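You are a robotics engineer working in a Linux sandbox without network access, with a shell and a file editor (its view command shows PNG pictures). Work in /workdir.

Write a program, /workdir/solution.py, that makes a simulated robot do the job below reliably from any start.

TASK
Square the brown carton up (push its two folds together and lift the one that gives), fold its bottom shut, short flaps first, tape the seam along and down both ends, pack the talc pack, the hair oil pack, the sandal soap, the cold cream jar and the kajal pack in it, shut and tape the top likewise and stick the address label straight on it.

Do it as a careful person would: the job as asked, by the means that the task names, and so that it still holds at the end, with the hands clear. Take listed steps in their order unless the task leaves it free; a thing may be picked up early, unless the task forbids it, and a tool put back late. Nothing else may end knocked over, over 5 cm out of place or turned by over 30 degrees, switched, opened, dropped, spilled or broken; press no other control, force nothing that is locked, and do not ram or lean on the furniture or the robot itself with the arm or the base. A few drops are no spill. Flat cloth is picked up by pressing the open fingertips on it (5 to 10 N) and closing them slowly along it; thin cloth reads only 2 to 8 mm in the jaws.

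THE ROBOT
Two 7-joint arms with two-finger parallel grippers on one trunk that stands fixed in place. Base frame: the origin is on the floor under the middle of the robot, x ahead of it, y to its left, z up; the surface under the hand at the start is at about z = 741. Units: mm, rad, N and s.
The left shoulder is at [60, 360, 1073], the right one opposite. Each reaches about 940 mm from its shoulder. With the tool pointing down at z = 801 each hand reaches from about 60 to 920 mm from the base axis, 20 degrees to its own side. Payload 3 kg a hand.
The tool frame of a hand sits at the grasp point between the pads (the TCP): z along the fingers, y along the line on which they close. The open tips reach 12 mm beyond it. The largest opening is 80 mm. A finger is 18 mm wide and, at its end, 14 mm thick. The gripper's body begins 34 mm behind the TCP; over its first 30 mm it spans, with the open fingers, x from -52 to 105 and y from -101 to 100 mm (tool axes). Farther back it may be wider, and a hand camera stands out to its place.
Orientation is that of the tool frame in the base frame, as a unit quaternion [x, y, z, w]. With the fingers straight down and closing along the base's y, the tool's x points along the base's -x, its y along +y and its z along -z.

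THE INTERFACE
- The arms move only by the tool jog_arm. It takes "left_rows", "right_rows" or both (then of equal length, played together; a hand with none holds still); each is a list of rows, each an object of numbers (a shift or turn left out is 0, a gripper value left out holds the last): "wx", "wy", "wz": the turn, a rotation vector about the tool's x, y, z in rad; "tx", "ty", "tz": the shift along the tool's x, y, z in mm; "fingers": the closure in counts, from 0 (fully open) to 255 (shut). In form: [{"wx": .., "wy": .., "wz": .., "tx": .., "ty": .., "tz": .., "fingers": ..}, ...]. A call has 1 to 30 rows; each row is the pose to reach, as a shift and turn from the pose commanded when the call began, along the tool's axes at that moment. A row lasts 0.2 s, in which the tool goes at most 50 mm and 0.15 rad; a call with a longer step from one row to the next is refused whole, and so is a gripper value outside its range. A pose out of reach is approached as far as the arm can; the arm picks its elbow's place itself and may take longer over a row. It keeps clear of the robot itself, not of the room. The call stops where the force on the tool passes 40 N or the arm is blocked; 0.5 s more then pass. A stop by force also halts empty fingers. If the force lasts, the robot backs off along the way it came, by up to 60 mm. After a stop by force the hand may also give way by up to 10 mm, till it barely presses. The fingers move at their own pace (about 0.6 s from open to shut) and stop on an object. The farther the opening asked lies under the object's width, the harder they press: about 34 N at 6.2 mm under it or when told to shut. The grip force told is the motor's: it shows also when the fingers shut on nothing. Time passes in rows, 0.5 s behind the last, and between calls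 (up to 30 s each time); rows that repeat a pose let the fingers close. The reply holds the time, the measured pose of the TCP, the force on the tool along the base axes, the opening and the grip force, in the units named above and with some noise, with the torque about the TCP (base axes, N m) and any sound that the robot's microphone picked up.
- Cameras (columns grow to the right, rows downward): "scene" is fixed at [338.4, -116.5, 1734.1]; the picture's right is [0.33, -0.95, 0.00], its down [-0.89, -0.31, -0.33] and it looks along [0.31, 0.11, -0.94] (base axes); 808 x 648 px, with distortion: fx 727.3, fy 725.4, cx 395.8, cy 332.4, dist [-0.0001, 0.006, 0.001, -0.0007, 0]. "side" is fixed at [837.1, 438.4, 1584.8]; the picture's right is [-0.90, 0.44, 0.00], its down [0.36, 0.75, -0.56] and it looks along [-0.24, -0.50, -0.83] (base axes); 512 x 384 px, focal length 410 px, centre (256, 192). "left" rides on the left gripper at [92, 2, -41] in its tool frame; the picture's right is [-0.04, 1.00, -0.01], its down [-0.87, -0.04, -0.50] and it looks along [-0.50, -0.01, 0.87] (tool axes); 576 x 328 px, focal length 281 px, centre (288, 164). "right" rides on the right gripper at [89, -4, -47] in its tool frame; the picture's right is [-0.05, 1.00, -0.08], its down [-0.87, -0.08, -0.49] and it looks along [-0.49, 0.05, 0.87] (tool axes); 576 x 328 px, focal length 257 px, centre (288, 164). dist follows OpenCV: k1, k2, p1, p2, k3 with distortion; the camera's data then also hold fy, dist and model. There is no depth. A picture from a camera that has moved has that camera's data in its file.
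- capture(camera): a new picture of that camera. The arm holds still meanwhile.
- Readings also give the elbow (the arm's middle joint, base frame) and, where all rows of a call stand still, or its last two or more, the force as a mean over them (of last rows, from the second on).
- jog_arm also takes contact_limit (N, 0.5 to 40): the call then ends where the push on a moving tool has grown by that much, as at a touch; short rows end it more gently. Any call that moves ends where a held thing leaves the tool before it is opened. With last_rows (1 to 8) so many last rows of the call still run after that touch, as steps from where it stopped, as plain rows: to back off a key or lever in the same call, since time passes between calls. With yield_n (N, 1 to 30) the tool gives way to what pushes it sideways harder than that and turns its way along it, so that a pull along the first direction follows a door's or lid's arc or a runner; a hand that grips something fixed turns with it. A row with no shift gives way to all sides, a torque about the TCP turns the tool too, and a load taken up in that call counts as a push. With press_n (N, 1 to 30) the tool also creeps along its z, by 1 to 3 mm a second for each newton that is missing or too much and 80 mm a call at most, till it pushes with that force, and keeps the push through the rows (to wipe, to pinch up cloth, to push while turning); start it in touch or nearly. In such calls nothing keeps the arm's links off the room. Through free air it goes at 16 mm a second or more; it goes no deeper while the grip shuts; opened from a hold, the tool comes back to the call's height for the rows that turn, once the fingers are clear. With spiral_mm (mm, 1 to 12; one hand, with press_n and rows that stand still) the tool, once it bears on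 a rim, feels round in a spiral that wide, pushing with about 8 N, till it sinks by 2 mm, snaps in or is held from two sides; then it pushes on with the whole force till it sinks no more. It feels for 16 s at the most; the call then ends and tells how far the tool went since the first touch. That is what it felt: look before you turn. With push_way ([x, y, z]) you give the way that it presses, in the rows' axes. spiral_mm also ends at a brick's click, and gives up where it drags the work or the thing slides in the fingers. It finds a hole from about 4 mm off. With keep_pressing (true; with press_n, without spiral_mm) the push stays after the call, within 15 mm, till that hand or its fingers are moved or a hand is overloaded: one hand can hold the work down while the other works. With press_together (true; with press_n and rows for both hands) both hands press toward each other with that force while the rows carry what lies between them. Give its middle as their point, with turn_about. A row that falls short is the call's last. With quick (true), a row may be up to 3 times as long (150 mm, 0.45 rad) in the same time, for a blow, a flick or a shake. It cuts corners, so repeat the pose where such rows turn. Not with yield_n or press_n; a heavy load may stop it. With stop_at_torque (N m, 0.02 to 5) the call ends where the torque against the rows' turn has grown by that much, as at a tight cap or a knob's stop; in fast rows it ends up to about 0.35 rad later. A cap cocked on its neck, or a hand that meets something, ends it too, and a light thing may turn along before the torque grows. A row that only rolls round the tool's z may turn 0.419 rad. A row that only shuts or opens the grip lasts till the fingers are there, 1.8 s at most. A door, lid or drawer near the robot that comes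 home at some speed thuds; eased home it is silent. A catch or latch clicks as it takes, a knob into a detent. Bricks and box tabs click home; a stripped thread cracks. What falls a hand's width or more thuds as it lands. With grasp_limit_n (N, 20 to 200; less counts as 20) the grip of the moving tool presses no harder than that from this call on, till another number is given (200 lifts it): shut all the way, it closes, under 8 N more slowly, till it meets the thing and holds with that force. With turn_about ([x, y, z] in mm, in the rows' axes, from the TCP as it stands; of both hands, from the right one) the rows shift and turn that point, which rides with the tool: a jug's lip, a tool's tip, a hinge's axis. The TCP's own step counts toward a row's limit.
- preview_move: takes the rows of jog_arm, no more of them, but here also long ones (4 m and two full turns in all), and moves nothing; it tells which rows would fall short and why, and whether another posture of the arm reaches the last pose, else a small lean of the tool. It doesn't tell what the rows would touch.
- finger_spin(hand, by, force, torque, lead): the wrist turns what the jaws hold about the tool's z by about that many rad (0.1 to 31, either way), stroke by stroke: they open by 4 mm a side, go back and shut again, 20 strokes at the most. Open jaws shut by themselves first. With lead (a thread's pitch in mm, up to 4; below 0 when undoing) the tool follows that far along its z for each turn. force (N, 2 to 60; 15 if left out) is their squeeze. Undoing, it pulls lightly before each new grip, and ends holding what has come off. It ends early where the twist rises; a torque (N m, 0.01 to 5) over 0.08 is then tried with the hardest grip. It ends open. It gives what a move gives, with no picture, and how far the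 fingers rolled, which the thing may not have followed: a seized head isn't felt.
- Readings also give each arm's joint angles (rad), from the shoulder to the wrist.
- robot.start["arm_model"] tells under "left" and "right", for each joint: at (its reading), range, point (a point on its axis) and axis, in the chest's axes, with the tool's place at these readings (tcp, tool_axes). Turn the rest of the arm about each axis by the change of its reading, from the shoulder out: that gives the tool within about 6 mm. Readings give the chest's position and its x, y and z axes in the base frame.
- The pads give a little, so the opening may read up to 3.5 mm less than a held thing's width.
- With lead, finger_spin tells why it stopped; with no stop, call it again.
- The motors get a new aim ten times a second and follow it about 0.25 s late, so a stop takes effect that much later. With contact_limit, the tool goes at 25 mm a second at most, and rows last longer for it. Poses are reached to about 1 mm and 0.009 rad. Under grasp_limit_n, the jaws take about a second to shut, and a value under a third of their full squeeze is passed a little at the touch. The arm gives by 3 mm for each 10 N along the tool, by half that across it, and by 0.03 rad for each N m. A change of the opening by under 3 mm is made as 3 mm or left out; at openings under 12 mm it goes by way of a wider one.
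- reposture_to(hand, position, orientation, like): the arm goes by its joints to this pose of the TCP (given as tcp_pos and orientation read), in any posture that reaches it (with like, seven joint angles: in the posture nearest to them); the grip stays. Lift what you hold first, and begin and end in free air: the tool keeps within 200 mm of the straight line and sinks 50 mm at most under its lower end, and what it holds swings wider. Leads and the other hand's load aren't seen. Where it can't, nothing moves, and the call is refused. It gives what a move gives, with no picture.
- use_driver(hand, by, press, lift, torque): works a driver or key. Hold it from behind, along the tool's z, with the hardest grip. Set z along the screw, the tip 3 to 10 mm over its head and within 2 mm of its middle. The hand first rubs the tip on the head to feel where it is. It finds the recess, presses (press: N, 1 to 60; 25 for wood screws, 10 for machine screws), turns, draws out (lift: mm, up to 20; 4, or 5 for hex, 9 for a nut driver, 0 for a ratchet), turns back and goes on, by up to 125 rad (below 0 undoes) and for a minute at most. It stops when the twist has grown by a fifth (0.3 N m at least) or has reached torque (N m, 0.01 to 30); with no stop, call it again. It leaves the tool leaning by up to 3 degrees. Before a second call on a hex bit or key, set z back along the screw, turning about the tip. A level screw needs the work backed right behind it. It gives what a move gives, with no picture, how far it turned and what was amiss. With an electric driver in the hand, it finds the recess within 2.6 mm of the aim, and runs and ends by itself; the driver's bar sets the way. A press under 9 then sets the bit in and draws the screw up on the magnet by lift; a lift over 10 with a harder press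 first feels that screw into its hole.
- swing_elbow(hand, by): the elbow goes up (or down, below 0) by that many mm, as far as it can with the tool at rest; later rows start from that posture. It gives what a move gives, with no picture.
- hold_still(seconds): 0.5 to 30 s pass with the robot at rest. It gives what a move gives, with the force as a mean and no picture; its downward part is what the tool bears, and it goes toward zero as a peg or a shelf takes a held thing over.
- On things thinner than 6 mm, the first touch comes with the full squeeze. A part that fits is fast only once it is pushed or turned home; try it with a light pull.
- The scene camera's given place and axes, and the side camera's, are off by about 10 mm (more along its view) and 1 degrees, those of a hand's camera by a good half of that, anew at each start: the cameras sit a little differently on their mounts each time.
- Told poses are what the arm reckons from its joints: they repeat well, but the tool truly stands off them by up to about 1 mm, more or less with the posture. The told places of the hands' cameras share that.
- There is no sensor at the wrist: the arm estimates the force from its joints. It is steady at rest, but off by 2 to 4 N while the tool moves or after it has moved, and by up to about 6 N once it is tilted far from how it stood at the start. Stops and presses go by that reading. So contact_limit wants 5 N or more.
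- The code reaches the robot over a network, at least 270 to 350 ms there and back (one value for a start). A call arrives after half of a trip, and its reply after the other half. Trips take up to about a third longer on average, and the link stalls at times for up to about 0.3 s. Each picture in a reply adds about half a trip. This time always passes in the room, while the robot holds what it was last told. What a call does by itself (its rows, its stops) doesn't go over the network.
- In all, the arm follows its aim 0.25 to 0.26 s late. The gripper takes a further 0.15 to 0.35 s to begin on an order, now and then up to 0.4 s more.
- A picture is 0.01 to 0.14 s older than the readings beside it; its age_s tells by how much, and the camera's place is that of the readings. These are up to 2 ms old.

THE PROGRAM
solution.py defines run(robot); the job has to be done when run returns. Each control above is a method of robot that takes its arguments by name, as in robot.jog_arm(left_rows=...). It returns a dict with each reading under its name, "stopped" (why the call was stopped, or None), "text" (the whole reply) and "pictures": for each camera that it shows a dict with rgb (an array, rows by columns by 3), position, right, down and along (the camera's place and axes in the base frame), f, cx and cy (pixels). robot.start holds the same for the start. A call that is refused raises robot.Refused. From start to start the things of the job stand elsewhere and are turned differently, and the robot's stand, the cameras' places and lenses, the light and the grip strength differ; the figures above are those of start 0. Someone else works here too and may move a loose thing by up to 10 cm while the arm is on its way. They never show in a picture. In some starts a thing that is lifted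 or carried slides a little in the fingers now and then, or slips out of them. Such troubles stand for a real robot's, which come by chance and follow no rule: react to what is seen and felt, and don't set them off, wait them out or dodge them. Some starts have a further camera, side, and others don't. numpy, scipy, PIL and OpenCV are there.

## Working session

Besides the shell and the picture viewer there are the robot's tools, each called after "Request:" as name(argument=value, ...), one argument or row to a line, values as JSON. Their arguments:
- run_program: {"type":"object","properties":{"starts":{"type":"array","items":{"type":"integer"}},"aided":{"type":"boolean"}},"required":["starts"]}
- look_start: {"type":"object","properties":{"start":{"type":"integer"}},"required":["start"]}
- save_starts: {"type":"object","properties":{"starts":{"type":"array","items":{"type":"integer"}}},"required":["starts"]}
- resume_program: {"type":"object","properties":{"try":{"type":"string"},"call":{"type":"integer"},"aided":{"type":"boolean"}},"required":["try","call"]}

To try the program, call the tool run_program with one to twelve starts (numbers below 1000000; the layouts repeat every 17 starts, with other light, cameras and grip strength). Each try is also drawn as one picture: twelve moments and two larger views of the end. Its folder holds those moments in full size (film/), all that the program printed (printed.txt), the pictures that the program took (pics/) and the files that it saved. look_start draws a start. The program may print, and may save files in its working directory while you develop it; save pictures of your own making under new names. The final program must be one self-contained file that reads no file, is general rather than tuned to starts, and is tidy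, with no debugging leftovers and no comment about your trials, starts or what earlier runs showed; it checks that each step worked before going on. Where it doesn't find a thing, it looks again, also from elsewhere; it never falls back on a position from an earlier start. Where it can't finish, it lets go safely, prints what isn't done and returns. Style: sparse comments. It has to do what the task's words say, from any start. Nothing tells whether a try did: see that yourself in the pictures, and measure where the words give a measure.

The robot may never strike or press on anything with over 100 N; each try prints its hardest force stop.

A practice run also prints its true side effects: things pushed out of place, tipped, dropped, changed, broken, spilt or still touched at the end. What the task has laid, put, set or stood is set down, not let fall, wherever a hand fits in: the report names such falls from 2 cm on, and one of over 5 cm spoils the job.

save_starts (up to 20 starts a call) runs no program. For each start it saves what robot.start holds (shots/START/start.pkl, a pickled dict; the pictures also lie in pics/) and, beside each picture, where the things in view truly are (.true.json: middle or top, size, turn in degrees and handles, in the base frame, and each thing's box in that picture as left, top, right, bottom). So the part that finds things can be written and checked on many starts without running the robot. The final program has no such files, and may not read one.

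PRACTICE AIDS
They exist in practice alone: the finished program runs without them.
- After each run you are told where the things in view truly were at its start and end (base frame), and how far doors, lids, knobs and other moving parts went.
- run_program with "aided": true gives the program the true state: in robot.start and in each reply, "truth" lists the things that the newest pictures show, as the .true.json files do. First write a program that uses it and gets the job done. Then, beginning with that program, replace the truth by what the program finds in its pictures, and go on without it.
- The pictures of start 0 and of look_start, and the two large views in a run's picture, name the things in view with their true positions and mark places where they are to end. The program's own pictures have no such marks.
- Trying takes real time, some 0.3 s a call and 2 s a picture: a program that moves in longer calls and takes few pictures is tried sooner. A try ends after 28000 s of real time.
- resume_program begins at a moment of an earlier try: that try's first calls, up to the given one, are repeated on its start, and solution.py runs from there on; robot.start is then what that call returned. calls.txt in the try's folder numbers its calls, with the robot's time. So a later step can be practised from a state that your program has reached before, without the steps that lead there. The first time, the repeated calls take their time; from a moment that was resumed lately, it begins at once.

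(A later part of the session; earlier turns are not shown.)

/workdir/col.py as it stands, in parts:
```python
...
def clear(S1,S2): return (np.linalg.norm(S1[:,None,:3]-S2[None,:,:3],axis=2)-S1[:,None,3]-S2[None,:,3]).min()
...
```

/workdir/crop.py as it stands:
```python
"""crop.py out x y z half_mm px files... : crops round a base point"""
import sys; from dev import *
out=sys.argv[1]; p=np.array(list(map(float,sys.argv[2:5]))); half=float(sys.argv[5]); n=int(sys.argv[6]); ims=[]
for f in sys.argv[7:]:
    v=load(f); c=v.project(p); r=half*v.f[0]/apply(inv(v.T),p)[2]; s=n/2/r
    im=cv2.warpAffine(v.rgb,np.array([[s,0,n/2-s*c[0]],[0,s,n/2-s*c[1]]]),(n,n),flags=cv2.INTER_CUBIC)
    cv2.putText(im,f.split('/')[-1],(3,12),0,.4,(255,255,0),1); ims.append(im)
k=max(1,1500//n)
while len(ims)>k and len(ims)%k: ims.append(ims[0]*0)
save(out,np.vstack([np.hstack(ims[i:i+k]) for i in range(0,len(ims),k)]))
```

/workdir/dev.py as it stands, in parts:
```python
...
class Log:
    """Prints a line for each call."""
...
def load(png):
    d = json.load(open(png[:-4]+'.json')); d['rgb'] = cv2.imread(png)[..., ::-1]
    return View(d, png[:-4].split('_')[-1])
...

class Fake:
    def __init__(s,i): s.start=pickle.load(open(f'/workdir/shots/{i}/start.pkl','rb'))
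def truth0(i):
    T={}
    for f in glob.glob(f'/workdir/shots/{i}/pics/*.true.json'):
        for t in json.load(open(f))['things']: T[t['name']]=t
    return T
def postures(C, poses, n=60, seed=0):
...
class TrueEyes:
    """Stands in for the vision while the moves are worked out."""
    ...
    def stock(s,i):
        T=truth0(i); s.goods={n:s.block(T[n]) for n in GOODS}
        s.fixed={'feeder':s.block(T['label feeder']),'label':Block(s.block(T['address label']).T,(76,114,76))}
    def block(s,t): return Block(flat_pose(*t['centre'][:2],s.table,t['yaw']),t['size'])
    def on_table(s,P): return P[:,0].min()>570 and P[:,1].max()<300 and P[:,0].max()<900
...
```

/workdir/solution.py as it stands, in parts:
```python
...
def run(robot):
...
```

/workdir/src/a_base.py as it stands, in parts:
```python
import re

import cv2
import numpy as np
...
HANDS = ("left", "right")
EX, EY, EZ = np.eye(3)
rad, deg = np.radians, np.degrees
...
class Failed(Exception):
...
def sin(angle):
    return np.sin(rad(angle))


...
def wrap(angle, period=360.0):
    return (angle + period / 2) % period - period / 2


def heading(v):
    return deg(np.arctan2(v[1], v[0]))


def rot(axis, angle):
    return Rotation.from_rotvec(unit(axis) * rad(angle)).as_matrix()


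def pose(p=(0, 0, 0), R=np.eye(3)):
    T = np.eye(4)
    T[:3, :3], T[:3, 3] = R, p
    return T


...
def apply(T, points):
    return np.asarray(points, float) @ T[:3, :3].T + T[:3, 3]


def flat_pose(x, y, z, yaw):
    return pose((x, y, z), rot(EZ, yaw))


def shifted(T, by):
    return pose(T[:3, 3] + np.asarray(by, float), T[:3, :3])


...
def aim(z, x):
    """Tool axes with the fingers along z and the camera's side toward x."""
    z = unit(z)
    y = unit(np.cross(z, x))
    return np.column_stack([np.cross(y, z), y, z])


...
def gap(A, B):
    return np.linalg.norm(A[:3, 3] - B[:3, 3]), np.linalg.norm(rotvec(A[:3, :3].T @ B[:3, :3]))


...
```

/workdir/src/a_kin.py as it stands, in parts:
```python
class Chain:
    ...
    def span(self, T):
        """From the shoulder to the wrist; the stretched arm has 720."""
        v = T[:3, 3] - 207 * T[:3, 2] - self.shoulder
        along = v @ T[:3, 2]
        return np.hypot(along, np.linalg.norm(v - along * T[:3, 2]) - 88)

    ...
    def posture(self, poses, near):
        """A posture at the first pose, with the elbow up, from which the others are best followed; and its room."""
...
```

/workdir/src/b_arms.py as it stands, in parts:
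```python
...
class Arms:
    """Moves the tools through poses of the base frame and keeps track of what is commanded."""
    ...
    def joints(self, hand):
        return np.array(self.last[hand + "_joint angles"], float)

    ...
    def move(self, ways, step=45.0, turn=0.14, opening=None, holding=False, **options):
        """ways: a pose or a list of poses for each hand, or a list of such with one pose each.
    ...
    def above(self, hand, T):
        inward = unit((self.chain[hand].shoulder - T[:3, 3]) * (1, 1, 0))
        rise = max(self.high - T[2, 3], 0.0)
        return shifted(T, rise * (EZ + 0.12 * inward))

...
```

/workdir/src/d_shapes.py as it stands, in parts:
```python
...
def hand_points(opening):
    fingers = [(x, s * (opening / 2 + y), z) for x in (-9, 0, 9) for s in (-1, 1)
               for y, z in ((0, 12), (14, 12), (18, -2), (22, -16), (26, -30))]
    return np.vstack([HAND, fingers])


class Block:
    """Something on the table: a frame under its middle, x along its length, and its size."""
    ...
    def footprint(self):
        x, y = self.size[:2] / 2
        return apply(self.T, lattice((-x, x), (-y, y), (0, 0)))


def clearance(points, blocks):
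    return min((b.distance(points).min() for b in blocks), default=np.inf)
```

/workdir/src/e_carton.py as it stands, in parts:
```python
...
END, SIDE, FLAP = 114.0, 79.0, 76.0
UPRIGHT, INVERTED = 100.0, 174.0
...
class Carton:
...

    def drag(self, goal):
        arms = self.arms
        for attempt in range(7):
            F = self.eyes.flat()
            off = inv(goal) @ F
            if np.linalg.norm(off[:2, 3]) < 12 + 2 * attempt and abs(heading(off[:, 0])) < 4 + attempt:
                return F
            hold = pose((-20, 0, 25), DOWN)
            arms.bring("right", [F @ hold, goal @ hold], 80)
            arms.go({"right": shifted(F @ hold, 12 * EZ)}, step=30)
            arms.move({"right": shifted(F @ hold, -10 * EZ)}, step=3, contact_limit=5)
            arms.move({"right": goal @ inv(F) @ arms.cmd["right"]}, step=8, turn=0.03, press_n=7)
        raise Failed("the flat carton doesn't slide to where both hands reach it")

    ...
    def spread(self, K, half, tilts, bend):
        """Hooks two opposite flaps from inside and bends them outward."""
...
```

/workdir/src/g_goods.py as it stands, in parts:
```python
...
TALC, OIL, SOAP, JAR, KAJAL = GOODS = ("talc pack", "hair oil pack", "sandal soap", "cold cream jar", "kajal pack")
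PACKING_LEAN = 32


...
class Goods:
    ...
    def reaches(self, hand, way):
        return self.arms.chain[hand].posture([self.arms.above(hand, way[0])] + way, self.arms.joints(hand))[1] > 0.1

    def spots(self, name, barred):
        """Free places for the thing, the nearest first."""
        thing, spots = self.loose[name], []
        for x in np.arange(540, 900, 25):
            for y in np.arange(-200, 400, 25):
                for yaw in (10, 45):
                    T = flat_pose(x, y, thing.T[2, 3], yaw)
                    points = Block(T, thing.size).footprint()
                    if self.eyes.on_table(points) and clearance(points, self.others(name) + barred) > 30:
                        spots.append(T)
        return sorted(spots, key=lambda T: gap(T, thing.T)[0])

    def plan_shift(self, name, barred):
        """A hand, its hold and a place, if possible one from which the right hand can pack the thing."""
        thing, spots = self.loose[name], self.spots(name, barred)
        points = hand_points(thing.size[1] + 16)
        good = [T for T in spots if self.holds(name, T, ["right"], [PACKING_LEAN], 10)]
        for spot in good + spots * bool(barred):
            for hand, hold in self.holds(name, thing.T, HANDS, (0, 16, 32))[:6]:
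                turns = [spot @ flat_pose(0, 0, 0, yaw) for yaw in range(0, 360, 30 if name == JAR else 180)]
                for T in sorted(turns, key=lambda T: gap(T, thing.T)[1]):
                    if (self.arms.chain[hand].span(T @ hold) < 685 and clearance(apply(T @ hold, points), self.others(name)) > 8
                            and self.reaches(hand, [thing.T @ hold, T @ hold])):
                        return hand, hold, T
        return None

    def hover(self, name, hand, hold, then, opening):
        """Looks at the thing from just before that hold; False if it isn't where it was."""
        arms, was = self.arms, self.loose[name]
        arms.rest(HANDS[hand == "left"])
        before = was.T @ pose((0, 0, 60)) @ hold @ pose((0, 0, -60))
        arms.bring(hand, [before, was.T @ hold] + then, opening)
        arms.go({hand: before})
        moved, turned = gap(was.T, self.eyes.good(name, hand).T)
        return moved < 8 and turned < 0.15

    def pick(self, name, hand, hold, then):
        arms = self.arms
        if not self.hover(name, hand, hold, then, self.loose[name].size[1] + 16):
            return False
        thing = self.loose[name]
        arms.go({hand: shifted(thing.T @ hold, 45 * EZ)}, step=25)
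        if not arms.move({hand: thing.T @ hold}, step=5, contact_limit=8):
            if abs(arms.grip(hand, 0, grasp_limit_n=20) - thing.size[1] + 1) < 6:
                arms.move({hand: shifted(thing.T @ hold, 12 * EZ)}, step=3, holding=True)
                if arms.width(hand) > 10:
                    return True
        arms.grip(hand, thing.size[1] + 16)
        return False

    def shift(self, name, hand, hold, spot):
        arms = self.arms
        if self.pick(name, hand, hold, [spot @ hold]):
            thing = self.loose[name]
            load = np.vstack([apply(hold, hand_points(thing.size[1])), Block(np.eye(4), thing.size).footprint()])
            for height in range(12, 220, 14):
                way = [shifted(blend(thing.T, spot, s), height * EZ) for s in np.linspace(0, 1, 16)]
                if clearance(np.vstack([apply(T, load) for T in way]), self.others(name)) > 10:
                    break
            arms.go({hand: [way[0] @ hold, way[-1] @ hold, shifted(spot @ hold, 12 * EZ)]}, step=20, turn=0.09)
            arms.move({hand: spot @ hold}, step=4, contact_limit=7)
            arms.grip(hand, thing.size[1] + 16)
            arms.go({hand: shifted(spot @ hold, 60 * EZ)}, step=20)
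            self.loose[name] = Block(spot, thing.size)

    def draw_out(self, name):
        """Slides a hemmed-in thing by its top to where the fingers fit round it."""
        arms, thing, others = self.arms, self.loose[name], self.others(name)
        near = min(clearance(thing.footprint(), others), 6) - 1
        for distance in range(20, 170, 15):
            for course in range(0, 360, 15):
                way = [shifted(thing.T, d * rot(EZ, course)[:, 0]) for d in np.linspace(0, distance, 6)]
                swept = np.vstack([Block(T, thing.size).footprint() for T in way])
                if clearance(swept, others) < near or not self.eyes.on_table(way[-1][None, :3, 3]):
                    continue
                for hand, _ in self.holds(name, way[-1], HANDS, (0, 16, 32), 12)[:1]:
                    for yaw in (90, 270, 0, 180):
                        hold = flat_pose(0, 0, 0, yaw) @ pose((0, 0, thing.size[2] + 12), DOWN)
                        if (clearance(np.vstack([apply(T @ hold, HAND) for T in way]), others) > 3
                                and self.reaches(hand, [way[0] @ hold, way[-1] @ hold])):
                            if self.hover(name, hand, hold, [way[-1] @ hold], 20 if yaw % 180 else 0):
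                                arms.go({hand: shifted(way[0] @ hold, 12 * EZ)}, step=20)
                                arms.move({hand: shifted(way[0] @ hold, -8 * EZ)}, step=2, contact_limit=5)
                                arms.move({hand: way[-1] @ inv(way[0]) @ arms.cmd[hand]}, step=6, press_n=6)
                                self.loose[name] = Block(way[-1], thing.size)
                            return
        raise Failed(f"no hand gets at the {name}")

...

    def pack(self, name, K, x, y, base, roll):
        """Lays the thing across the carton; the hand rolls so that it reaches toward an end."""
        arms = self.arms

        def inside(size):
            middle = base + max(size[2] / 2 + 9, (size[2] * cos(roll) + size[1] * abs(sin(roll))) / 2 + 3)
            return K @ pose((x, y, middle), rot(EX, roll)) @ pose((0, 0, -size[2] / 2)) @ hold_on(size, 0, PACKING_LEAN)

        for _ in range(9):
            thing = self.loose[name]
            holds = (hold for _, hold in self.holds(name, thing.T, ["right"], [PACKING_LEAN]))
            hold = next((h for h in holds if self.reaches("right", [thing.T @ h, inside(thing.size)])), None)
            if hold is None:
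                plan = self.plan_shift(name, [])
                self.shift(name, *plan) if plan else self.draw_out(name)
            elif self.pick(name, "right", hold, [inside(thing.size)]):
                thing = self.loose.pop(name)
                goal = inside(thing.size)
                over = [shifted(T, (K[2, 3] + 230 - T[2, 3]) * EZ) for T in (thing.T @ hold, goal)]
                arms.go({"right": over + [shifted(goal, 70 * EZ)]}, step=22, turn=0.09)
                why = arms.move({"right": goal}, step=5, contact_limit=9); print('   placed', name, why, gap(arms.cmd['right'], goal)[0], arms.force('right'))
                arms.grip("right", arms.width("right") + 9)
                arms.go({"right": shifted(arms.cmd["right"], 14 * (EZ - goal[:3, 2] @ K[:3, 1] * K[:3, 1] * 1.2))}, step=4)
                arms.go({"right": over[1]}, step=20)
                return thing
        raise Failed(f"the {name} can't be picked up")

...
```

Request:
resume_program(
  try="058_start13",
  call=202,
  aided=true,
)

```text
start 13: the program ran to its end; ended at 538 s after 20 calls; force stops 0; side effects: none; picture: runs/059_start13/film.png
truly, at the start (base frame, mm): brown carton middle [754.0, -189.0, 735.0], turned -78.0 degrees; talc pack middle [846.0, -1.0, 747.0], turned -8.0 degrees; brown carton inside top [713.0, -198.0, 811.0], turned -78.0 degrees; hair oil pack middle [584.0, 14.0, 750.0], turned 125.0 degrees; sandal soap middle [597.0, 115.0, 746.0], turned 62.0 degrees; cold cream jar middle [683.0, 210.0, 751.0], turned -65.0 degrees; kajal pack middle [746.0, -17.0, 742.0], turned -84.0 degrees; address label middle [827.0, 122.0, 808.0], turned -84.0 degrees; brown carton front bottom flap middle [670.0, -207.0, 735.0], turned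 to 0.0 degrees (shut 90.0, open 0.0); brown carton left bottom flap middle [666.0, -172.0, 741.0], turned to 0.0 degrees (shut 90.0, open 0.0); brown carton back bottom flap middle [701.0, -353.0, 744.0], turned to 0.0 degrees (shut 90.0, open 0.0); brown carton right bottom flap middle [712.0, -387.0, 737.0], turned to -0.0 degrees (shut 90.0, open 0.0); label feeder middle [853.0, 125.0, 770.0], turned -84.0 degrees; brown carton left wall middle [747.0, -155.0, 741.0], turned to 2.0 degrees (shut 90.0, open 0.0); brown carton back wall middle [785.0, -336.0, 744.0], turned to 178.0 degrees (shut 90.0, open 0.0); brown carton left top flap middle [828.0, -138.0, 741.0], turned to 0.0 degrees (shut 90.0, open 0.0)
truly, at the end (base frame, mm): brown carton middle [745.0, -276.0, 783.0], turned -88.0 degrees; talc pack middle [846.0, -1.0, 747.0], turned -8.0 degrees; brown carton inside top [668.0, -279.0, 741.0], turned -88.0 degrees; hair oil pack middle [584.0, 14.0, 750.0], turned 125.0 degrees; sandal soap middle [597.0, 115.0, 746.0], turned 62.0 degrees; cold cream jar middle [683.0, 210.0, 751.0], turned -65.0 degrees; kajal pack middle [746.0, -17.0, 742.0], turned -84.0 degrees; address label middle [827.0, 122.0, 808.0], turned -84.0 degrees; brown carton left top flap middle [661.0, -147.0, 857.0], turned to -37.4 degrees (shut 90.0, open 0.0); brown carton right top flap middle [675.0, -417.0, 858.0], turned to -36.5 degrees (shut 90.0, open 0.0); brown carton front top flap middle [768.0, -275.0, 861.0], turned to -37.9 degrees (shut 90.0, open 0.0); brown carton back top flap middle [568.0, -290.0, 861.0], turned to -38.1 degrees (shut 90.0, open 0.0); brown carton right wall middle [673.0, -394.0, 783.0], turned to 87.4 degrees (shut 90.0, open 0.0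); brown carton left wall middle [663.0, -170.0, 783.0], turned to 87.4 degrees (shut 90.0, open 0.0); brown carton back wall middle [592.0, -289.0, 783.0], turned to 92.6 degrees (shut 90.0, open 0.0); brown carton right bottom flap middle [670.0, -356.0, 738.0], turned to 89.8 degrees (shut 90.0, open 0.0)
truly, parts that move: brown carton front bottom flap turns from 90 (shut) to 0 (open) degrees: 0 at the start, 0 to 90.2 on the way, 90.1 at the end; brown carton left bottom flap turns from 90 (shut) to 0 (open) degrees: 0 at the start, 0 to 90 on the way, 89.8 at the end; brown carton back bottom flap turns from 90 (shut) to 0 (open) degrees: 0 at the start, 0 to 90.3 on the way, 90.1 at the end; brown carton right bottom flap turns from 90 (shut) to 0 (open) degrees: -0 at the start, -0 to 90 on the way, 89.8 at the end; brown carton left wall turns from 90 (shut) to 0 (open) degrees: 2 at the start, 2 to 87.5 on the way, 87.4 at the end; brown carton back wall turns from 90 (shut) to 0 (open) degrees: 178 at the start, 92.5 to 178 on the way, 92.6 at the end; brown carton left top flap turns from 90 (shut) to 0 (open) degrees: 0 at the start, -50.4 to 0 on the way, -37.4 at the end; brown carton right wall turns from 90 (shut) to 0 (open) degrees: 87.4 at the start, 87.4 to 87.5 on the way, 87.4 at the end
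long [1] L [-1.   0.1  0.4] R [ 1.  -2.   1.9] a=87 [ 649 -282  783] yaw2 xz0 zz90 bt-38 fb90 ft-38
     off [-2.4  0.7] 0.2
swung [11] L [ 0.8  0.6 -0.6] R [-0.3 -0.9  0.3] a=87 [ 670 -280  783] yaw95 xz-0 zz90 bb90 bt-38 fb90 ft-38 rb90
     off [ 5.  -0.4] -2.9
short [20] L [-1.2 -0.8  0.4] R [ 1.2 -0.4  1.1] a=87 [ 668 -282  783] yaw92 xz0 zz90 bt-38 ft-38 lt-37 rb90 rt-36
     off [-2.  -2.3] -2.6
FAILED 20 no hand gets at the talc pack
```

```bash
cd /workdir; python - <<'EOF'
from dev import *
import subprocess
out=[]
for i in (12,13,1,9,5,2):
    t=truth0(i)['label feeder']['centre']
    subprocess.run(['python','crop.py',f'v/f{i}.png',*map(str,t),'130','300',f'shots/{i}/pics/000_side.png',f'shots/{i}/pics/000_scene.png'])
    out.append(cv2.imread(f'v/f{i}.png'))
cv2.imwrite('v/m.png',np.vstack([np.hstack(out[k:k+2]) for k in (0,2,4)]))
for i in range(17):
    T=truth0(i); f=T['label feeder']; F=flat_pose(*f['centre'],f['yaw']+90)
    print(i,f['centre'][:2],round(f['yaw']+90),*[f"| {n.split()[-2]} {T[n]['centre'][0]:.0f},{T[n]['centre'][1]:.0f} y{wrap(T[n]['yaw'],180):.0f} rel{apply(inv(F),T[n]['centre'])[:2].round()}" for n in GOODS if n in T and T[n]['centre'][0]>760])
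EOF
```

```text
Traceback (most recent call last):
  File "<stdin>", line 5, in <module>
KeyError: 'label feeder'
```

View /workdir/v/m.png

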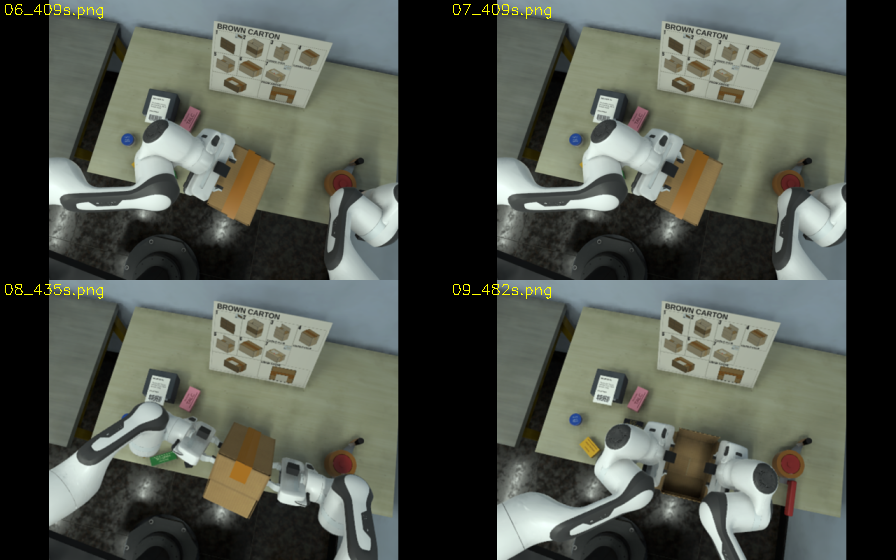

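```bash
cd /workdir && python - <<'EOF'
p='/workdir/dev.py'; s=open(p).read()
s=s.replace("""    for f in glob.glob(f'/workdir/shots/{i}/pics/*.true.json'):
        for t in json.load(open(f))['things']: T[t['name']]=t
""","""    for f in glob.glob(f'/workdir/shots/{(i+17)%34}/pics/*.true.json')+glob.glob(f'/workdir/shots/{i%34}/pics/*.true.json'):
        for t in json.load(open(f))['things']: T[t['name']]=t
    if 'label feeder' not in T:
        l=T['address label']; T['label feeder']=dict(centre=list(apply(flat_pose(*l['centre'],l['yaw']+90),(26,0,-38))),yaw=l['yaw'],size=[120,118,75])
""")
open(p,'w').write(s)
EOF
python - <<'EOF'
import sys; sys.path.insert(0,'/workdir')
from dev import *
import subprocess
out=[]
for i in (12,13,1,9):
    t=truth0(i)['label feeder']['centre']
    subprocess.run(['python','crop.py',f'v/f{i}.png',*map(str,t),'130','300',f'shots/{i}/pics/000_side.png',f'shots/{i}/pics/000_scene.png'])
    out.append(cv2.imread(f'v/f{i}.png'))
cv2.imwrite('v/m.png',np.vstack([np.hstack(out[k:k+2]) for k in (0,2)]))
for i in range(17):
    T=truth0(i); f=T['label feeder']; F=flat_pose(*f['centre'],f['yaw']+90)
    print(i,F[:2,3].round(),round(f['yaw']+90),*[f"| {n.split()[-2]} {T[n]['centre'][0]:.0f},{T[n]['centre'][1]:.0f} y{wrap(T[n]['yaw'],180):.0f} rel{apply(inv(F),T[n]['centre'])[:2].round()}" for n in GOODS if n in T and T[n]['centre'][0]>760],[n for n in GOODS if n not in T])
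EOF
```

```text
0 [847. 177.] -5 | oil 850,20 y-28 rel[  17. -156.] []
1 [856. 133.] -1 | talc 906,-96 y89 rel[  54. -228.] | oil 843,7 y5 rel[ -11. -126.] []
2 [800. 316.] 7 | talc 886,201 y16 rel[  71. -125.] []
3 [877. 178.] -3 | talc 885,-43 y-78 rel[  20. -220.] []
4 [842. 284.] 14 | talc 907,118 y70 rel[  23. -177.] []
5 [803. 321.] 10 | talc 832,181 y18 rel[   5. -142.] []
6 [883. 108.] 11 | kajal 853,-47 y43 rel[ -59. -146.] []
7 [869. 250.] 15 | talc 827,97 y-69 rel[ -80. -137.] []
8 [821. 132.] 4 | kajal 803,-15 y-62 rel[ -28. -145.] []
9 [892. 104.] 21 | sandal 868,-15 y2 rel[ -65. -102.] []
10 [842. 165.] 15 | kajal 878,25 y22 rel[  -1. -145.] []
11 [890. 163.] 19 | kajal 826,2 y76 rel[-113. -131.] []
12 [893. 224.] 3 | sandal 910,117 y-8 rel[  11. -108.] | cream 918,342 y-66 rel[ 31. 116.] []
13 [853. 125.] 6 | talc 846,-1 y-8 rel[ -20. -125.] []
14 [816. 112.] 2 | talc 871,-22 y4 rel[  50. -136.] | sandal 763,-20 y80 rel[ -58. -130.] []
15 [890. 114.] -8 | talc 838,-14 y87 rel[ -34. -134.] []
16 [780. 247.] 17 | talc 845,101 y51 rel[  19. -159.] []
```

View /workdir/v/m.png

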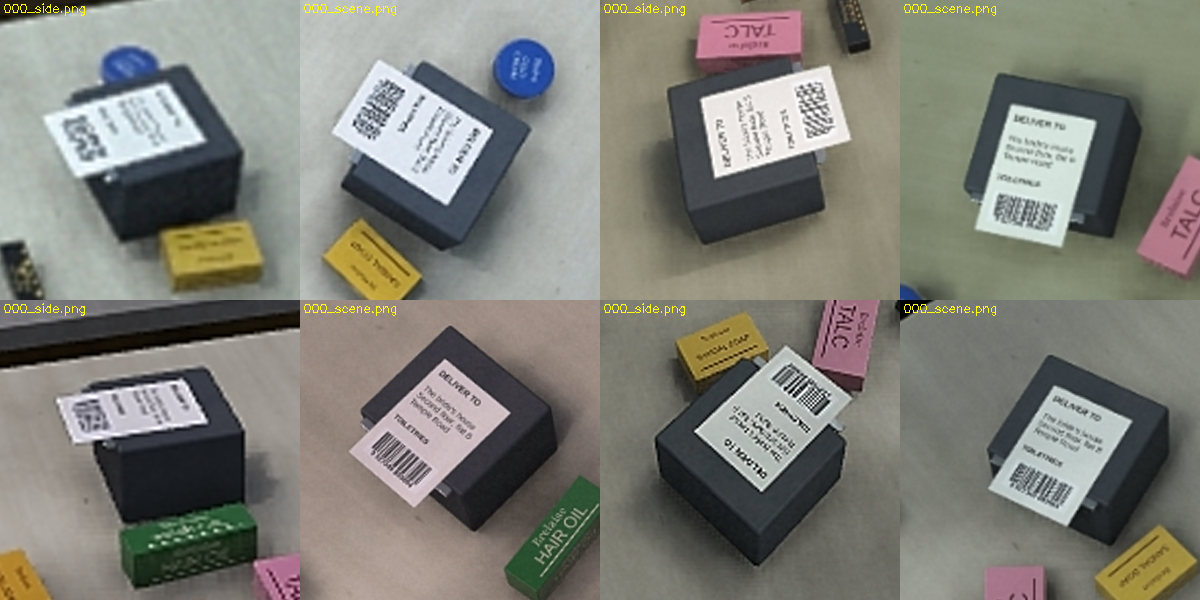

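```bash
cd /workdir && python - <<'EOF'
p='src/g_goods.py'; s=open(p).read()
a=s.index("    def draw_out(self"); b=s.index("    def pack(self")
s=s[:a]+'''    def plan_draw(self, name):
        """A hand, its pose with one pad's edge on the thing's top, its opening, and a place where the thing can be gripped."""
        thing, others, touches = self.loose[name], self.others(name), []
        for roll, yaw, side, lean in product((14, 21, 28), range(0, 360, 15), (1, -1), (0, 10, -10)):
            opening = min(40.0, (thing.size[2] - 4) / sin(roll) - 18)
            edge = min(thing.size[:2] / 2 / (np.abs(rot(EZ, yaw)[:2, 0]) + 1e-6))
            for within in (24, 17, 11):
                hold = (flat_pose(0, 0, thing.size[2], yaw) @ pose((edge - within, 0, 0), rot(EY, roll) @ aim(-EZ, side * EY))
                        @ pose(R=rot(EY, lean)) @ pose((8 * np.sign(lean), side * opening / 2, -12)))
                hands = [h for h in HANDS if self.arms.chain[h].span(thing.T @ hold) < 700]
                if hands:
                    points = hand_points(opening)
                    rest = apply(thing.T @ hold, points[(side * points[:, 1] > 0) | (points[:, 2] < 0)])
                    room = min(clearance(rest, others + [thing]), rest[:, 2].min() - thing.T[2, 3])
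                    if room > 3:
                        touches.append((roll / 4 + abs(lean) / 4 - within / 2 - min(room, 8), hands, hold, opening, apply(hold, points)))
        touches.sort(key=lambda t: t[0])
        near, far = min(clearance(thing.footprint(), others), 9) - 1, max(thing.footprint()[:, 0].max(), FARTHEST)
        for grips in ((["right"], [PACKING_LEAN]), (HANDS, LEANS)):
            for distance, course in product(range(20, 170, 15), range(0, 360, 15)):
                way = [shifted(thing.T, d * rot(EZ, course)[:, 0]) for d in np.linspace(0, distance, 6)]
                swept = [Block(T, thing.size).footprint() for T in way]
                if (swept[-1][:, 0].max() > far or clearance(np.vstack(swept), others) < near
                        or not self.eyes.on_table(way[-1][None, :3, 3]) or not self.holds(name, way[-1], *grips, 14)):
                    continue
                for _, hands, hold, opening, points in touches:
                    pulled = (thing.T @ hold - thing.T)[:2, 3] @ rot(EZ, course)[:2, 0] > 0.4 * np.linalg.norm(hold[:2, 3])
                    if pulled and clearance(np.vstack([apply(T, points) for T in way]), others) > 3:
                        for hand in hands:
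                            if self.reaches(hand, [way[0] @ hold, way[-1] @ hold]):
                                return hand, hold, opening, way[-1]
        return None

    def draw(self, name, hand, hold, opening, spot):
        arms = self.arms
        if self.hover(name, hand, hold, [spot @ hold], opening):
            thing = self.loose[name]
            arms.go({hand: shifted(thing.T @ hold, 30 * EZ)}, step=20)
            arms.move({hand: shifted(thing.T @ hold, -5 * EZ)}, step=2, contact_limit=5)
            arms.move({hand: shifted(arms.cmd[hand], spot[:3, 3] - thing.T[:3, 3])}, step=5, press_n=6,
                      push_way=(-arms.cmd[hand][2, :3]).tolist())
            arms.go({hand: shifted(arms.cmd[hand], 50 * EZ)}, step=20)
            self.loose[name] = Block(spot, thing.size)

    def ease(self, name, barred):
        """One step toward having the thing where it is wanted: moves it, draws it out, or moves a neighbour."""
        thing = self.loose[name]
        plan = self.plan_shift(name, barred)
        if plan:
            return self.shift(name, *plan)
        plan = self.plan_draw(name)
        if plan:
            return self.draw(name, *plan)
        around = Block(shifted(pose(thing.T[:3, 3]), -50 * EX), (330, 260, 100))
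        for other in sorted(set(self.loose) - {name}, key=lambda n: gap(self.loose[n].T, thing.T)[0]):
            plan = clearance(self.loose[other].footprint(), [around]) < 0 and self.plan_shift(other, barred + [around])
            if plan:
                return self.shift(other, *plan)
        raise Failed(f"no hand gets at the {name}")

    def make_room(self, zone):
        for _ in range(14):
            inside = [n for n, b in self.loose.items() if clearance(b.footprint(), zone) < 0]
            if not inside:
                return
            self.ease(max(inside, key=lambda n: bool(self.holds(n, self.loose[n].T, HANDS, LEANS))), zone)
        raise Failed("the goods can't be moved off the place for the carton")

'''+s[b:]
s=s.replace("""                plan = self.plan_shift(name, [])
                self.shift(name, *plan) if plan else self.draw_out(name)
""","""                self.ease(name, [])
""").replace("PACKING_LEAN = 32\n","PACKING_LEAN, LEANS = 32, (0, 16, 32)\nFARTHEST = 880.0\n").replace("HANDS, (0, 16, 32))[:6]","HANDS, LEANS)[:6]")
s=s.replace("""        thing, spots = self.loose[name], self.spots(name, barred)
        points""","""        thing = self.loose[name]
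        holds = self.holds(name, thing.T, HANDS, LEANS)[:6]
        spots = self.spots(name, barred) if holds else []
        points""").replace("for hand, hold in self.holds(name, thing.T, HANDS, LEANS)[:6]:","for hand, hold in holds:")
s=s.replace("if self.eyes.on_table(points) and clearance(points, self.others(name) + barred) > 30:","""if (points[:, 0].max() < FARTHEST and self.eyes.on_table(points) and clearance(points, barred) > 12
                            and clearance(points, self.others(name)) > 34):""")
open(p,'w').write(s)
p='src/a_base.py'; s=open(p).read()
s=s.replace("import re\n","import re\nfrom itertools import product\n")
open(p,'w').write(s)
EOF
cat > exp/plansim.py <<'EOF'
import sys; sys.path.insert(0,'/workdir')
from dev import *
class Sim(Goods):
    def shift(s,name,hand,hold,spot): s.log.append(f"S{hand[0]}:{name.split()[-2]}>{spot[0,3]:.0f},{spot[1,3]:.0f}"); s.loose[name]=Block(spot,s.loose[name].size)
    def draw(s,name,hand,hold,o,spot): s.log.append(f"D{hand[0]}:{name.split()[-2]}>{spot[0,3]:.0f},{spot[1,3]:.0f}(t{deg(np.arccos(-hold[2,2])):.0f})"); s.loose[name]=Block(spot,s.loose[name].size)
for i in map(int,sys.argv[1:]) if len(sys.argv)>1 else range(17):
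    t0=time.time(); r=Log(Fake(i),2); A=Arms(r); E=TrueEyes(A); E.table=truth0(i)['talc pack']['foot_top_z'][0]; E.stock(i); P=Sim(A,E); P.log=[]
    x0=min(b.footprint()[:,0].min() for b in E.goods.values()); E.on_table=lambda Q:Q[:,0].min()>min(x0,570) and Q[:,1].max()<290
    W=flat_pose(660,-280,E.table,8)
    try:
        P.make_room([Block(W,(270,500,100))]); P.log.append('||')
        E.fixed['carton']=Block(W,(250,320,162))
        for n in GOODS:
            for k in range(6):
                if P.holds(n,P.loose[n].T,['right'],[PACKING_LEAN]): P.loose.pop(n); P.log.append('ok'); break
                P.ease(n,[])
            else: P.log.append('LOOP '+n)
    except Failed as e: P.log.append('FAIL '+str(e))
    print(i,*P.log,f'{time.time()-t0:.0f}s',flush=True)
EOF
python exp/plansim.py
```

```text
Traceback (most recent call last):
  File "/workdir/exp/plansim.py", line 7, in <module>
    t0=time.time(); r=Log(Fake(i),2); A=Arms(r); E=TrueEyes(A); E.table=truth0(i)['talc pack']['foot_top_z'][0]; E.stock(i); P=Sim(A,E); P.log=[]
                      ~~~^^^^^^^^^^^
  File "/workdir/dev.py", line 14, in __init__
    s.Refused = robot.Refused; s.n = 0; s.T = {}; s.quiet = quiet; s.trace=None; s.frame=np.eye(4)
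                ^^^^^^^^^^^^^
AttributeError: 'Fake' object has no attribute 'Refused'
```

```bash
cd /workdir && sed -i 's/^class Fake:$/class Fake:\n    Refused=ValueError/' dev.py && export OMP_NUM_THREADS=1 OPENBLAS_NUM_THREADS=1 && time python exp/plansim.py
```

```text
0 || ok Dl:oil>758,-5(t14) ok ok ok ok 0s
1 Sl:sandal>715,50 || Sl:sandal>690,75 FAIL no hand gets at the talc pack 1s
2 || Dl:talc>819,134(t14) Sl:talc>740,100 ok ok Sl:sandal>565,225 ok Sl:cream>565,250 ok Dl:kajal>594,175(t14) ok 2s
3 Sl:kajal>640,225 || Sl:sandal>590,-25 Sl:oil>690,150 Dr:talc>777,19(t28) Sl:talc>715,25 ok ok ok ok ok 4s
4 || FAIL no hand gets at the talc pack 0s
5 || Dl:talc>832,146(t14) Sl:talc>765,50 ok Sl:oil>690,175 ok ok Sl:cream>565,150 ok ok 2s
6 Sl:talc>765,250 || Dl:talc>779,264(t14) Dl:talc>796,274(t14) Dl:talc>816,274(t17) Dl:talc>802,288(t14) Dl:talc>822,288(t17) Dl:talc>802,288(t14) LOOP talc pack ok ok ok FAIL no hand gets at the kajal pack 4s
7 || Dl:talc>808,92(t14) Dl:talc>790,102(t14) Dl:talc>771,107(t14) Dl:talc>752,112(t14) Dl:talc>734,102(t14) Dl:talc>754,102(t17) LOOP talc pack ok Sl:sandal>615,225 ok Sl:cream>665,200 ok ok 6s
8 Sl:talc>590,250 Sl:oil>590,0 || ok ok ok Sl:cream>665,200 ok Dl:kajal>663,-15(t17) ok 1s
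9 Sr:talc>640,125 Sr:cream>815,-125 || ok ok Dr:sandal>718,25(t23) ok FAIL no hand gets at the cold cream jar 2s
10 Sl:oil>615,175 Sl:sandal>740,25 || ok ok ok ok Dl:kajal>768,25(t23) ok 1s
11 || ok ok Dl:sandal>683,73(t14) ok Sl:cream>690,175 ok Dl:kajal>731,57(t17) ok 2s
12 || Sl:talc>640,225 ok ok Dl:sandal>802,54(t23) Sl:sandal>790,25 ok FAIL no hand gets at the cold cream jar 1s
13 Sl:oil>615,0 Sl:kajal>690,100 || Sl:kajal>590,250 Dl:talc>725,31(t17) Dl:talc>730,51(t17) ok ok ok ok ok 2s
14 Sl:oil>690,250 Dl:sandal>743,-20(t14) Dl:sandal>723,-20(t14) Dr:sandal>743,-20(t14) Dl:sandal>723,-20(t14) Dr:sandal>743,-20(t14) Dl:sandal>723,-20(t14) Dr:sandal>743,-20(t14) Dl:sandal>723,-20(t14) Dr:sandal>743,-20(t14) Dl:sandal>723,-20(t14) Dr:sandal>743,-20(t14) Dl:sandal>723,-20(t14) Dr:sandal>743,-20(t14) FAIL the goods can't be moved off the place for the carton 7s
15 Sl:oil>640,225 Sr:kajal>640,0 || Sl:cream>815,250 FAIL no hand gets at the talc pack 2s
16 || Sl:oil>565,0 Dl:talc>763,53(t14) ok ok ok ok ok 1s
real	0m38.223s
user	0m38.060s
sys	0m0.084s
```

```bash
cd /workdir && python - <<'EOF'
p='src/g_goods.py'; s=open(p).read()
a=s.index("PACKING_LEAN, LEANS"); b=s.index("    def hover(self")
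s=s[:a]+'''PACKING = [(32, 0)]
SHIFTING = [(0, 0), (16, 0), (32, 0), (44, 0), (0, 13), (0, -13), (24, 13), (24, -13)]
FARTHEST = 880.0


def hold_on(size, yaw, lean, roll=0):
    """The tool in a thing's frame, closing across it and leaning back from the camera's side."""
    height = max(size[2] - 4 - 4 * bool(roll), 17.5 + (size[1] / 2 + 22) * abs(sin(roll)))
    ahead = lean / 5 * (size[0] > 1.2 * size[1])
    return flat_pose(0, 0, 0, yaw) @ pose((ahead, 0, height), rot(EX, roll) @ rot(EY, -lean) @ aim(-EZ, EX))


class Goods:
    def __init__(self, arms, eyes):
        self.arms, self.eyes = arms, eyes
        self.loose, self.fixed = eyes.goods, eyes.fixed

    def others(self, name):
        return [b for n, b in self.loose.items() if n != name] + sum(self.fixed.values(), [])

    def holds(self, name, T, hands, slants, margin=3.0):
        """The hands and holds that reach the thing at T and keep clear of all else, the easiest first."""
        size, found = self.loose[name].size, []
        points, others = hand_points(size[1] + 16), self.others(name)
        for (lean, roll), yaw in product(slants, range(0, 360, 20 if name == JAR else 180)):
            tool = T @ hold_on(size, yaw, lean, roll)
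            spans = {h: self.arms.chain[h].span(tool) for h in hands}
            room = clearance(apply(tool, points), others) if min(spans.values()) < 708 - 2 * margin else -1
            found += [(max(span, 620) / 10 + lean / 10 + abs(roll) / 3 - min(room, 15), h, (yaw, lean, roll))
                      for h, span in spans.items() if room >= margin and span < 708 - 2 * margin]
        return [f[1:] for f in sorted(found)]

    def reaches(self, hand, way):
        return self.arms.chain[hand].posture([self.arms.above(hand, way[0])] + way, self.arms.joints(hand))[1] > 0.05

    def spots(self, name, barred):
        """Free places for the thing, the nearest first."""
        thing, others = self.loose[name], self.others(name)
        places = sorted(product(range(520, 880, 20), range(-100, 400, 20)), key=lambda p: np.hypot(*(p - thing.T[:2, 3])))
        for (x, y), yaw in product(places, (0,) if name == JAR else (30, 0, 60, -25, 85)):
            spot = Block(flat_pose(x, y, thing.T[2, 3], yaw), thing.size)
            points = spot.footprint()
            if (points[:, 0].max() < FARTHEST and self.eyes.on_table(points) and clearance(points, barred) > 12
                    and clearance(points, others) > 28):
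                yield spot.T

    def plan_shift(self, name, barred):
        """A hand, its holds and a place; unless it only has to leave the barred room, one that it can be packed from."""
        thing, others = self.loose[name], self.others(name)
        holds, points = self.holds(name, thing.T, HANDS, SHIFTING)[:8], hand_points(thing.size[1] + 16)
        for choosy in (True, False)[:bool(holds) * (1 + bool(barred))]:
            for spot in self.spots(name, barred):
                if choosy and not self.holds(name, spot, ["right"], PACKING, 8):
                    continue
                turns = [spot @ flat_pose(0, 0, 0, yaw) for yaw in range(0, 360, 30 if name == JAR else 180)]
                for (hand, how), T in product(holds, sorted(turns, key=lambda T: gap(T, thing.T)[1])):
                    hold, down = hold_on(thing.size, *how), hold_on(thing.size, *how[:2])
                    if (self.arms.chain[hand].span(T @ down) < 685 and clearance(apply(T @ down, points), others) > 7
                            and self.reaches(hand, [thing.T @ hold, T @ down])):
                        return hand, hold, down, T
        return None

'''+s[b:]
s=s.replace('''    def shift(self, name, hand, hold, spot):
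        arms = self.arms
        if self.pick(name, hand, hold, [spot @ hold]):''','''    def shift(self, name, hand, hold, down, spot):
        arms = self.arms
        if self.pick(name, hand, hold, [spot @ down]):''')
s=s.replace("load = np.vstack([apply(hold, hand_points(thing.size[1])), Block(np.eye(4), thing.size).footprint()])",
"load = np.vstack([apply(H, hand_points(thing.size[1])) for H in (hold, down)] + [Block(np.eye(4), thing.size).footprint()])")
s=s.replace('''[way[0] @ hold, way[-1] @ hold, shifted(spot @ hold, 12 * EZ)]}, step=20, turn=0.09)
            arms.move({hand: spot @ hold}, step=4, contact_limit=7)''','''[way[0] @ hold, way[-1] @ down, shifted(spot @ down, 14 * EZ)]}, step=20, turn=0.09)
            arms.move({hand: spot @ down}, step=3, contact_limit=7)''').replace("shifted(spot @ hold, 60 * EZ)","shifted(spot @ down, 60 * EZ)")
s=s.replace('((["right"], [PACKING_LEAN]), (HANDS, LEANS))','((["right"], PACKING), (HANDS, SHIFTING[:3]), (HANDS, SHIFTING))').replace("*grips, 14)","*grips, 12)")
s=s.replace("HANDS, LEANS","HANDS, SHIFTING").replace("hold_on(size, 0, PACKING_LEAN)","hold_on(size, 0, *PACKING[0])")
s=s.replace('(hold for _, hold in self.holds(name, thing.T, ["right"], [PACKING_LEAN]))','(hold_on(thing.size, *how) for _, how in self.holds(name, thing.T, ["right"], PACKING))')
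s=s.replace("""        plan = self.plan_draw(name)
""","""        plan = not self.holds(name, thing.T, HANDS, SHIFTING[:3], 12) and self.plan_draw(name)
""").replace("span(thing.T @ hold) < 700","span(thing.T @ hold) < 704")
open(p,'w').write(s)
p='src/e_carton.py'; s=open(p).read()
s=s.replace("""    def drag(self, goal):""","""    def blocks(self):
        \"\"\"What the carton takes up with its top flaps spread.\"\"\"
        flaps = [Block(self.K @ flat_pose(0, 0, 0, yaw) @ pose((half, 0, UPRIGHT), rot(EY, 38)), (14, 2 * width + 8, FLAP + 4))
                 for yaw, half, width in ((0, SIDE, END), (90, END, SIDE), (180, SIDE, END), (270, END, SIDE))]
        return flaps + [Block(self.K, (2 * SIDE + 8, 2 * END + 8, UPRIGHT + 60))]

    def drag(self, goal):""")
open(p,'w').write(s)
p='dev.py'; s=open(p).read()
s=s.replace("s.fixed={'feeder':s.block(T['label feeder']),'label':Block(s.block(T['address label']).T,(76,114,76))}","s.fixed={'feeder':[s.block(T['label feeder']),Block(s.block(T['address label']).T,(80,118,77))]}")
open(p,'w').write(s)
EOF
cat > exp/plansim.py <<'EOF'
import sys; sys.path.insert(0,'/workdir')
from dev import *
class Sim(Goods):
    def shift(s,name,hand,hold,down,spot): s.log.append(f"S{hand[0]}:{name.split()[-2]}>{spot[0,3]:.0f},{spot[1,3]:.0f}"); s.loose[name]=Block(spot,s.loose[name].size)
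    def draw(s,name,hand,hold,o,spot): s.log.append(f"D{hand[0]}:{name.split()[-2]}>{spot[0,3]:.0f},{spot[1,3]:.0f}(t{deg(np.arccos(-hold[2,2])):.0f})"); s.loose[name]=Block(spot,s.loose[name].size)
for i in eval(sys.argv[1]):
    t0=time.time(); r=Log(Fake(i%17),2); A=Arms(r); E=TrueEyes(A); T=truth0(i%17); E.table=T['talc pack']['foot_top_z'][0]; E.stock(i%17); P=Sim(A,E); P.log=[]
    x0=min(b.footprint()[:,0].min() for b in E.goods.values()); y1=max(290,T['label feeder']['centre'][1]+90); E.on_table=lambda Q:Q[:,0].min()>min(x0,570) and Q[:,1].max()<y1
    t=T['brown carton']; E.fixed['carton']=[Block(flat_pose(*t['centre'][:2],E.table,t['yaw']+90)@pose((0,-75,0)),(248,370,13))]
    if i>=17:
        rng=np.random.default_rng(i); sizes={n:b.size for n,b in E.goods.items()}; E.goods.clear()
        for n in GOODS:
            while 1:
                b=Block(flat_pose(rng.uniform(560,915),rng.uniform(-150,350),E.table,rng.uniform(0,180)),sizes[n])
                if E.on_table(b.footprint()) and clearance(b.footprint(),P.others(n))>15 and (b.T[0,3]<T['label feeder']['centre'][0] or abs(b.T[1,3]-T['label feeder']['centre'][1])>100): E.goods[n]=b; break
    W=flat_pose(660,-280,E.table,8); C=Carton(A,E); C.K=W
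    try:
        P.make_room([Block(W,(270,500,100))]); P.log.append('||')
        E.fixed['carton']=C.blocks()
        for n in GOODS:
            for k in range(7):
                if P.holds(n,P.loose[n].T,['right'],PACKING): P.loose.pop(n); P.log.append('ok'); break
                P.ease(n,[])
            else: P.log.append('LOOP '+n)
    except Failed as e: P.log.append('FAIL '+str(e))
    if i<17 or any(l[:4] in('FAIL','LOOP') for l in P.log): print(i,*P.log,f'{time.time()-t0:.0f}s',*[f"{b.T[:2,3].round()}{heading(b.T[:,0]):.0f}" for b in list(P.loose.values())+E.fixed['feeder'][:1]*bool(P.loose)],flush=True)
EOF
export OMP_NUM_THREADS=1 OPENBLAS_NUM_THREADS=1; (python exp/plansim.py 'range(17)' & python exp/plansim.py 'range(17,50)' >/tmp/o2; wait; cat /tmp/o2)
```

```text
0 || ok Dl:oil>773,-1(t14) ok ok ok ok 0s
1 Sl:sandal>700,40 || Sl:sandal>680,80 FAIL no hand gets at the talc pack 2s [906. -96.]-91 [843.   7.]5 [680.  80.]-150 [642. 178.]56 [582.  21.]-159 [856. 133.]-91
2 || Dl:talc>854,145(t14) Sl:talc>760,100 ok ok Sl:sandal>540,320 ok Sl:cream>560,320 ok Dl:kajal>605,186(t14) ok 2s
3 Sl:kajal>580,0 || Dr:talc>745,-43(t28) Sr:talc>800,-40 ok Sl:oil>660,100 ok ok ok ok 1s
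4 || Dl:talc>830,139(t28) Sl:talc>800,20 ok ok ok Sl:cream>640,260 ok ok 1s
5 || Dl:talc>823,147(t14) Sl:talc>780,60 ok Sl:oil>700,160 ok ok Sl:cream>540,340 ok ok 1s
6 Sl:talc>740,200 || Sl:talc>640,0 ok ok ok ok ok 1s
7 || Sl:talc>760,40 ok ok Sl:sandal>620,260 ok Sl:cream>720,180 ok ok 3s
8 Sl:talc>680,20 Sl:oil>580,240 || ok ok ok ok Sl:kajal>760,0 ok 0s
9 Sl:talc>700,100 Sr:cream>620,180 || ok ok Dr:sandal>788,-15(t21) ok ok Sl:kajal>700,180 ok 1s
10 Sl:oil>740,40 Sr:sandal>620,160 || ok ok ok ok Dl:kajal>783,25(t23) ok 1s
11 || ok ok Sl:sandal>740,80 ok Sl:cream>700,200 ok Dr:kajal>770,34(t14) ok 1s
12 || Sl:talc>640,240 ok ok Dl:sandal>776,39(t23) ok Dl:cream>768,302(t14) Sl:cream>680,220 ok Sl:kajal>740,140 ok 1s
13 Sl:oil>600,20 Sl:kajal>700,100 || Dr:talc>829,-64(t17) ok ok ok ok ok 1s
14 Sr:oil>640,20 Dr:sandal>738,-45(t14) Sl:sandal>620,220 || Sr:oil>620,-20 Sl:cream>600,100 FAIL no hand gets at the talc pack 5s [871. -22.]4 [620. -20.]-95 [620. 220.]-150 [600. 100.]-60 [699. 149.]87 [816. 112.]-88
15 Sr:oil>700,20 Sr:kajal>620,160 || Dr:talc>795,-39(t14) Sl:oil>640,260 Sr:talc>740,-20 ok Sl:oil>720,40 ok Sl:sandal>640,240 ok ok ok 5s
16 || Sl:talc>780,-20 ok ok ok ok ok 0s
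19 || ok Sl:oil>700,180 ok Dl:sandal>854,127(t14) Sl:sandal>760,100 ok Sl:cream>560,320 ok FAIL no hand gets at the kajal pack 2s [ 892. -138.]25 [800. 316.]-83
20 || ok FAIL no hand gets at the hair oil pack 1s [909.  -5.]80 [835.  39.]46 [722. 252.]94 [580.  14.]94 [877. 178.]-93
27 || ok Sl:oil>700,80 ok ok FAIL no hand gets at the cold cream jar 2s [912.  46.]123 [608. 161.]137 [842. 165.]-75
31 Dl:talc>796,-31(t14) Sl:kajal>620,140 FAIL no hand gets at the talc pack 3s [796. -31.]76 [639.  31.]45 [696. 244.]88 [ 896. -105.]135 [620. 140.]180 [816. 112.]-88
35 Sl:cream>680,180 || ok Sl:cream>680,200 FAIL no hand gets at the hair oil pack 1s [908.  29.]0 [901. -42.]14 [680. 200.]150 [603. 167.]96 [856. 133.]-91
36 || Sl:talc>700,180 ok Sl:oil>780,80 ok ok FAIL no hand gets at the cold cream jar 4s [908.  11.]60 [ 910. -126.]20 [800. 316.]-83
43 Sr:talc>660,20 || ok ok Dl:sandal>726,150(t14) ok FAIL no hand gets at the cold cream jar 2s [889. -38.]118 [801.  -8.]131 [892. 104.]-69
48 Sl:oil>640,20 || FAIL no hand gets at the talc pack 2s [823.   2.]4 [640.  20.]0 [ 911. -137.]69 [895. 256.]2 [633. 202.]6 [816. 112.]-88
```

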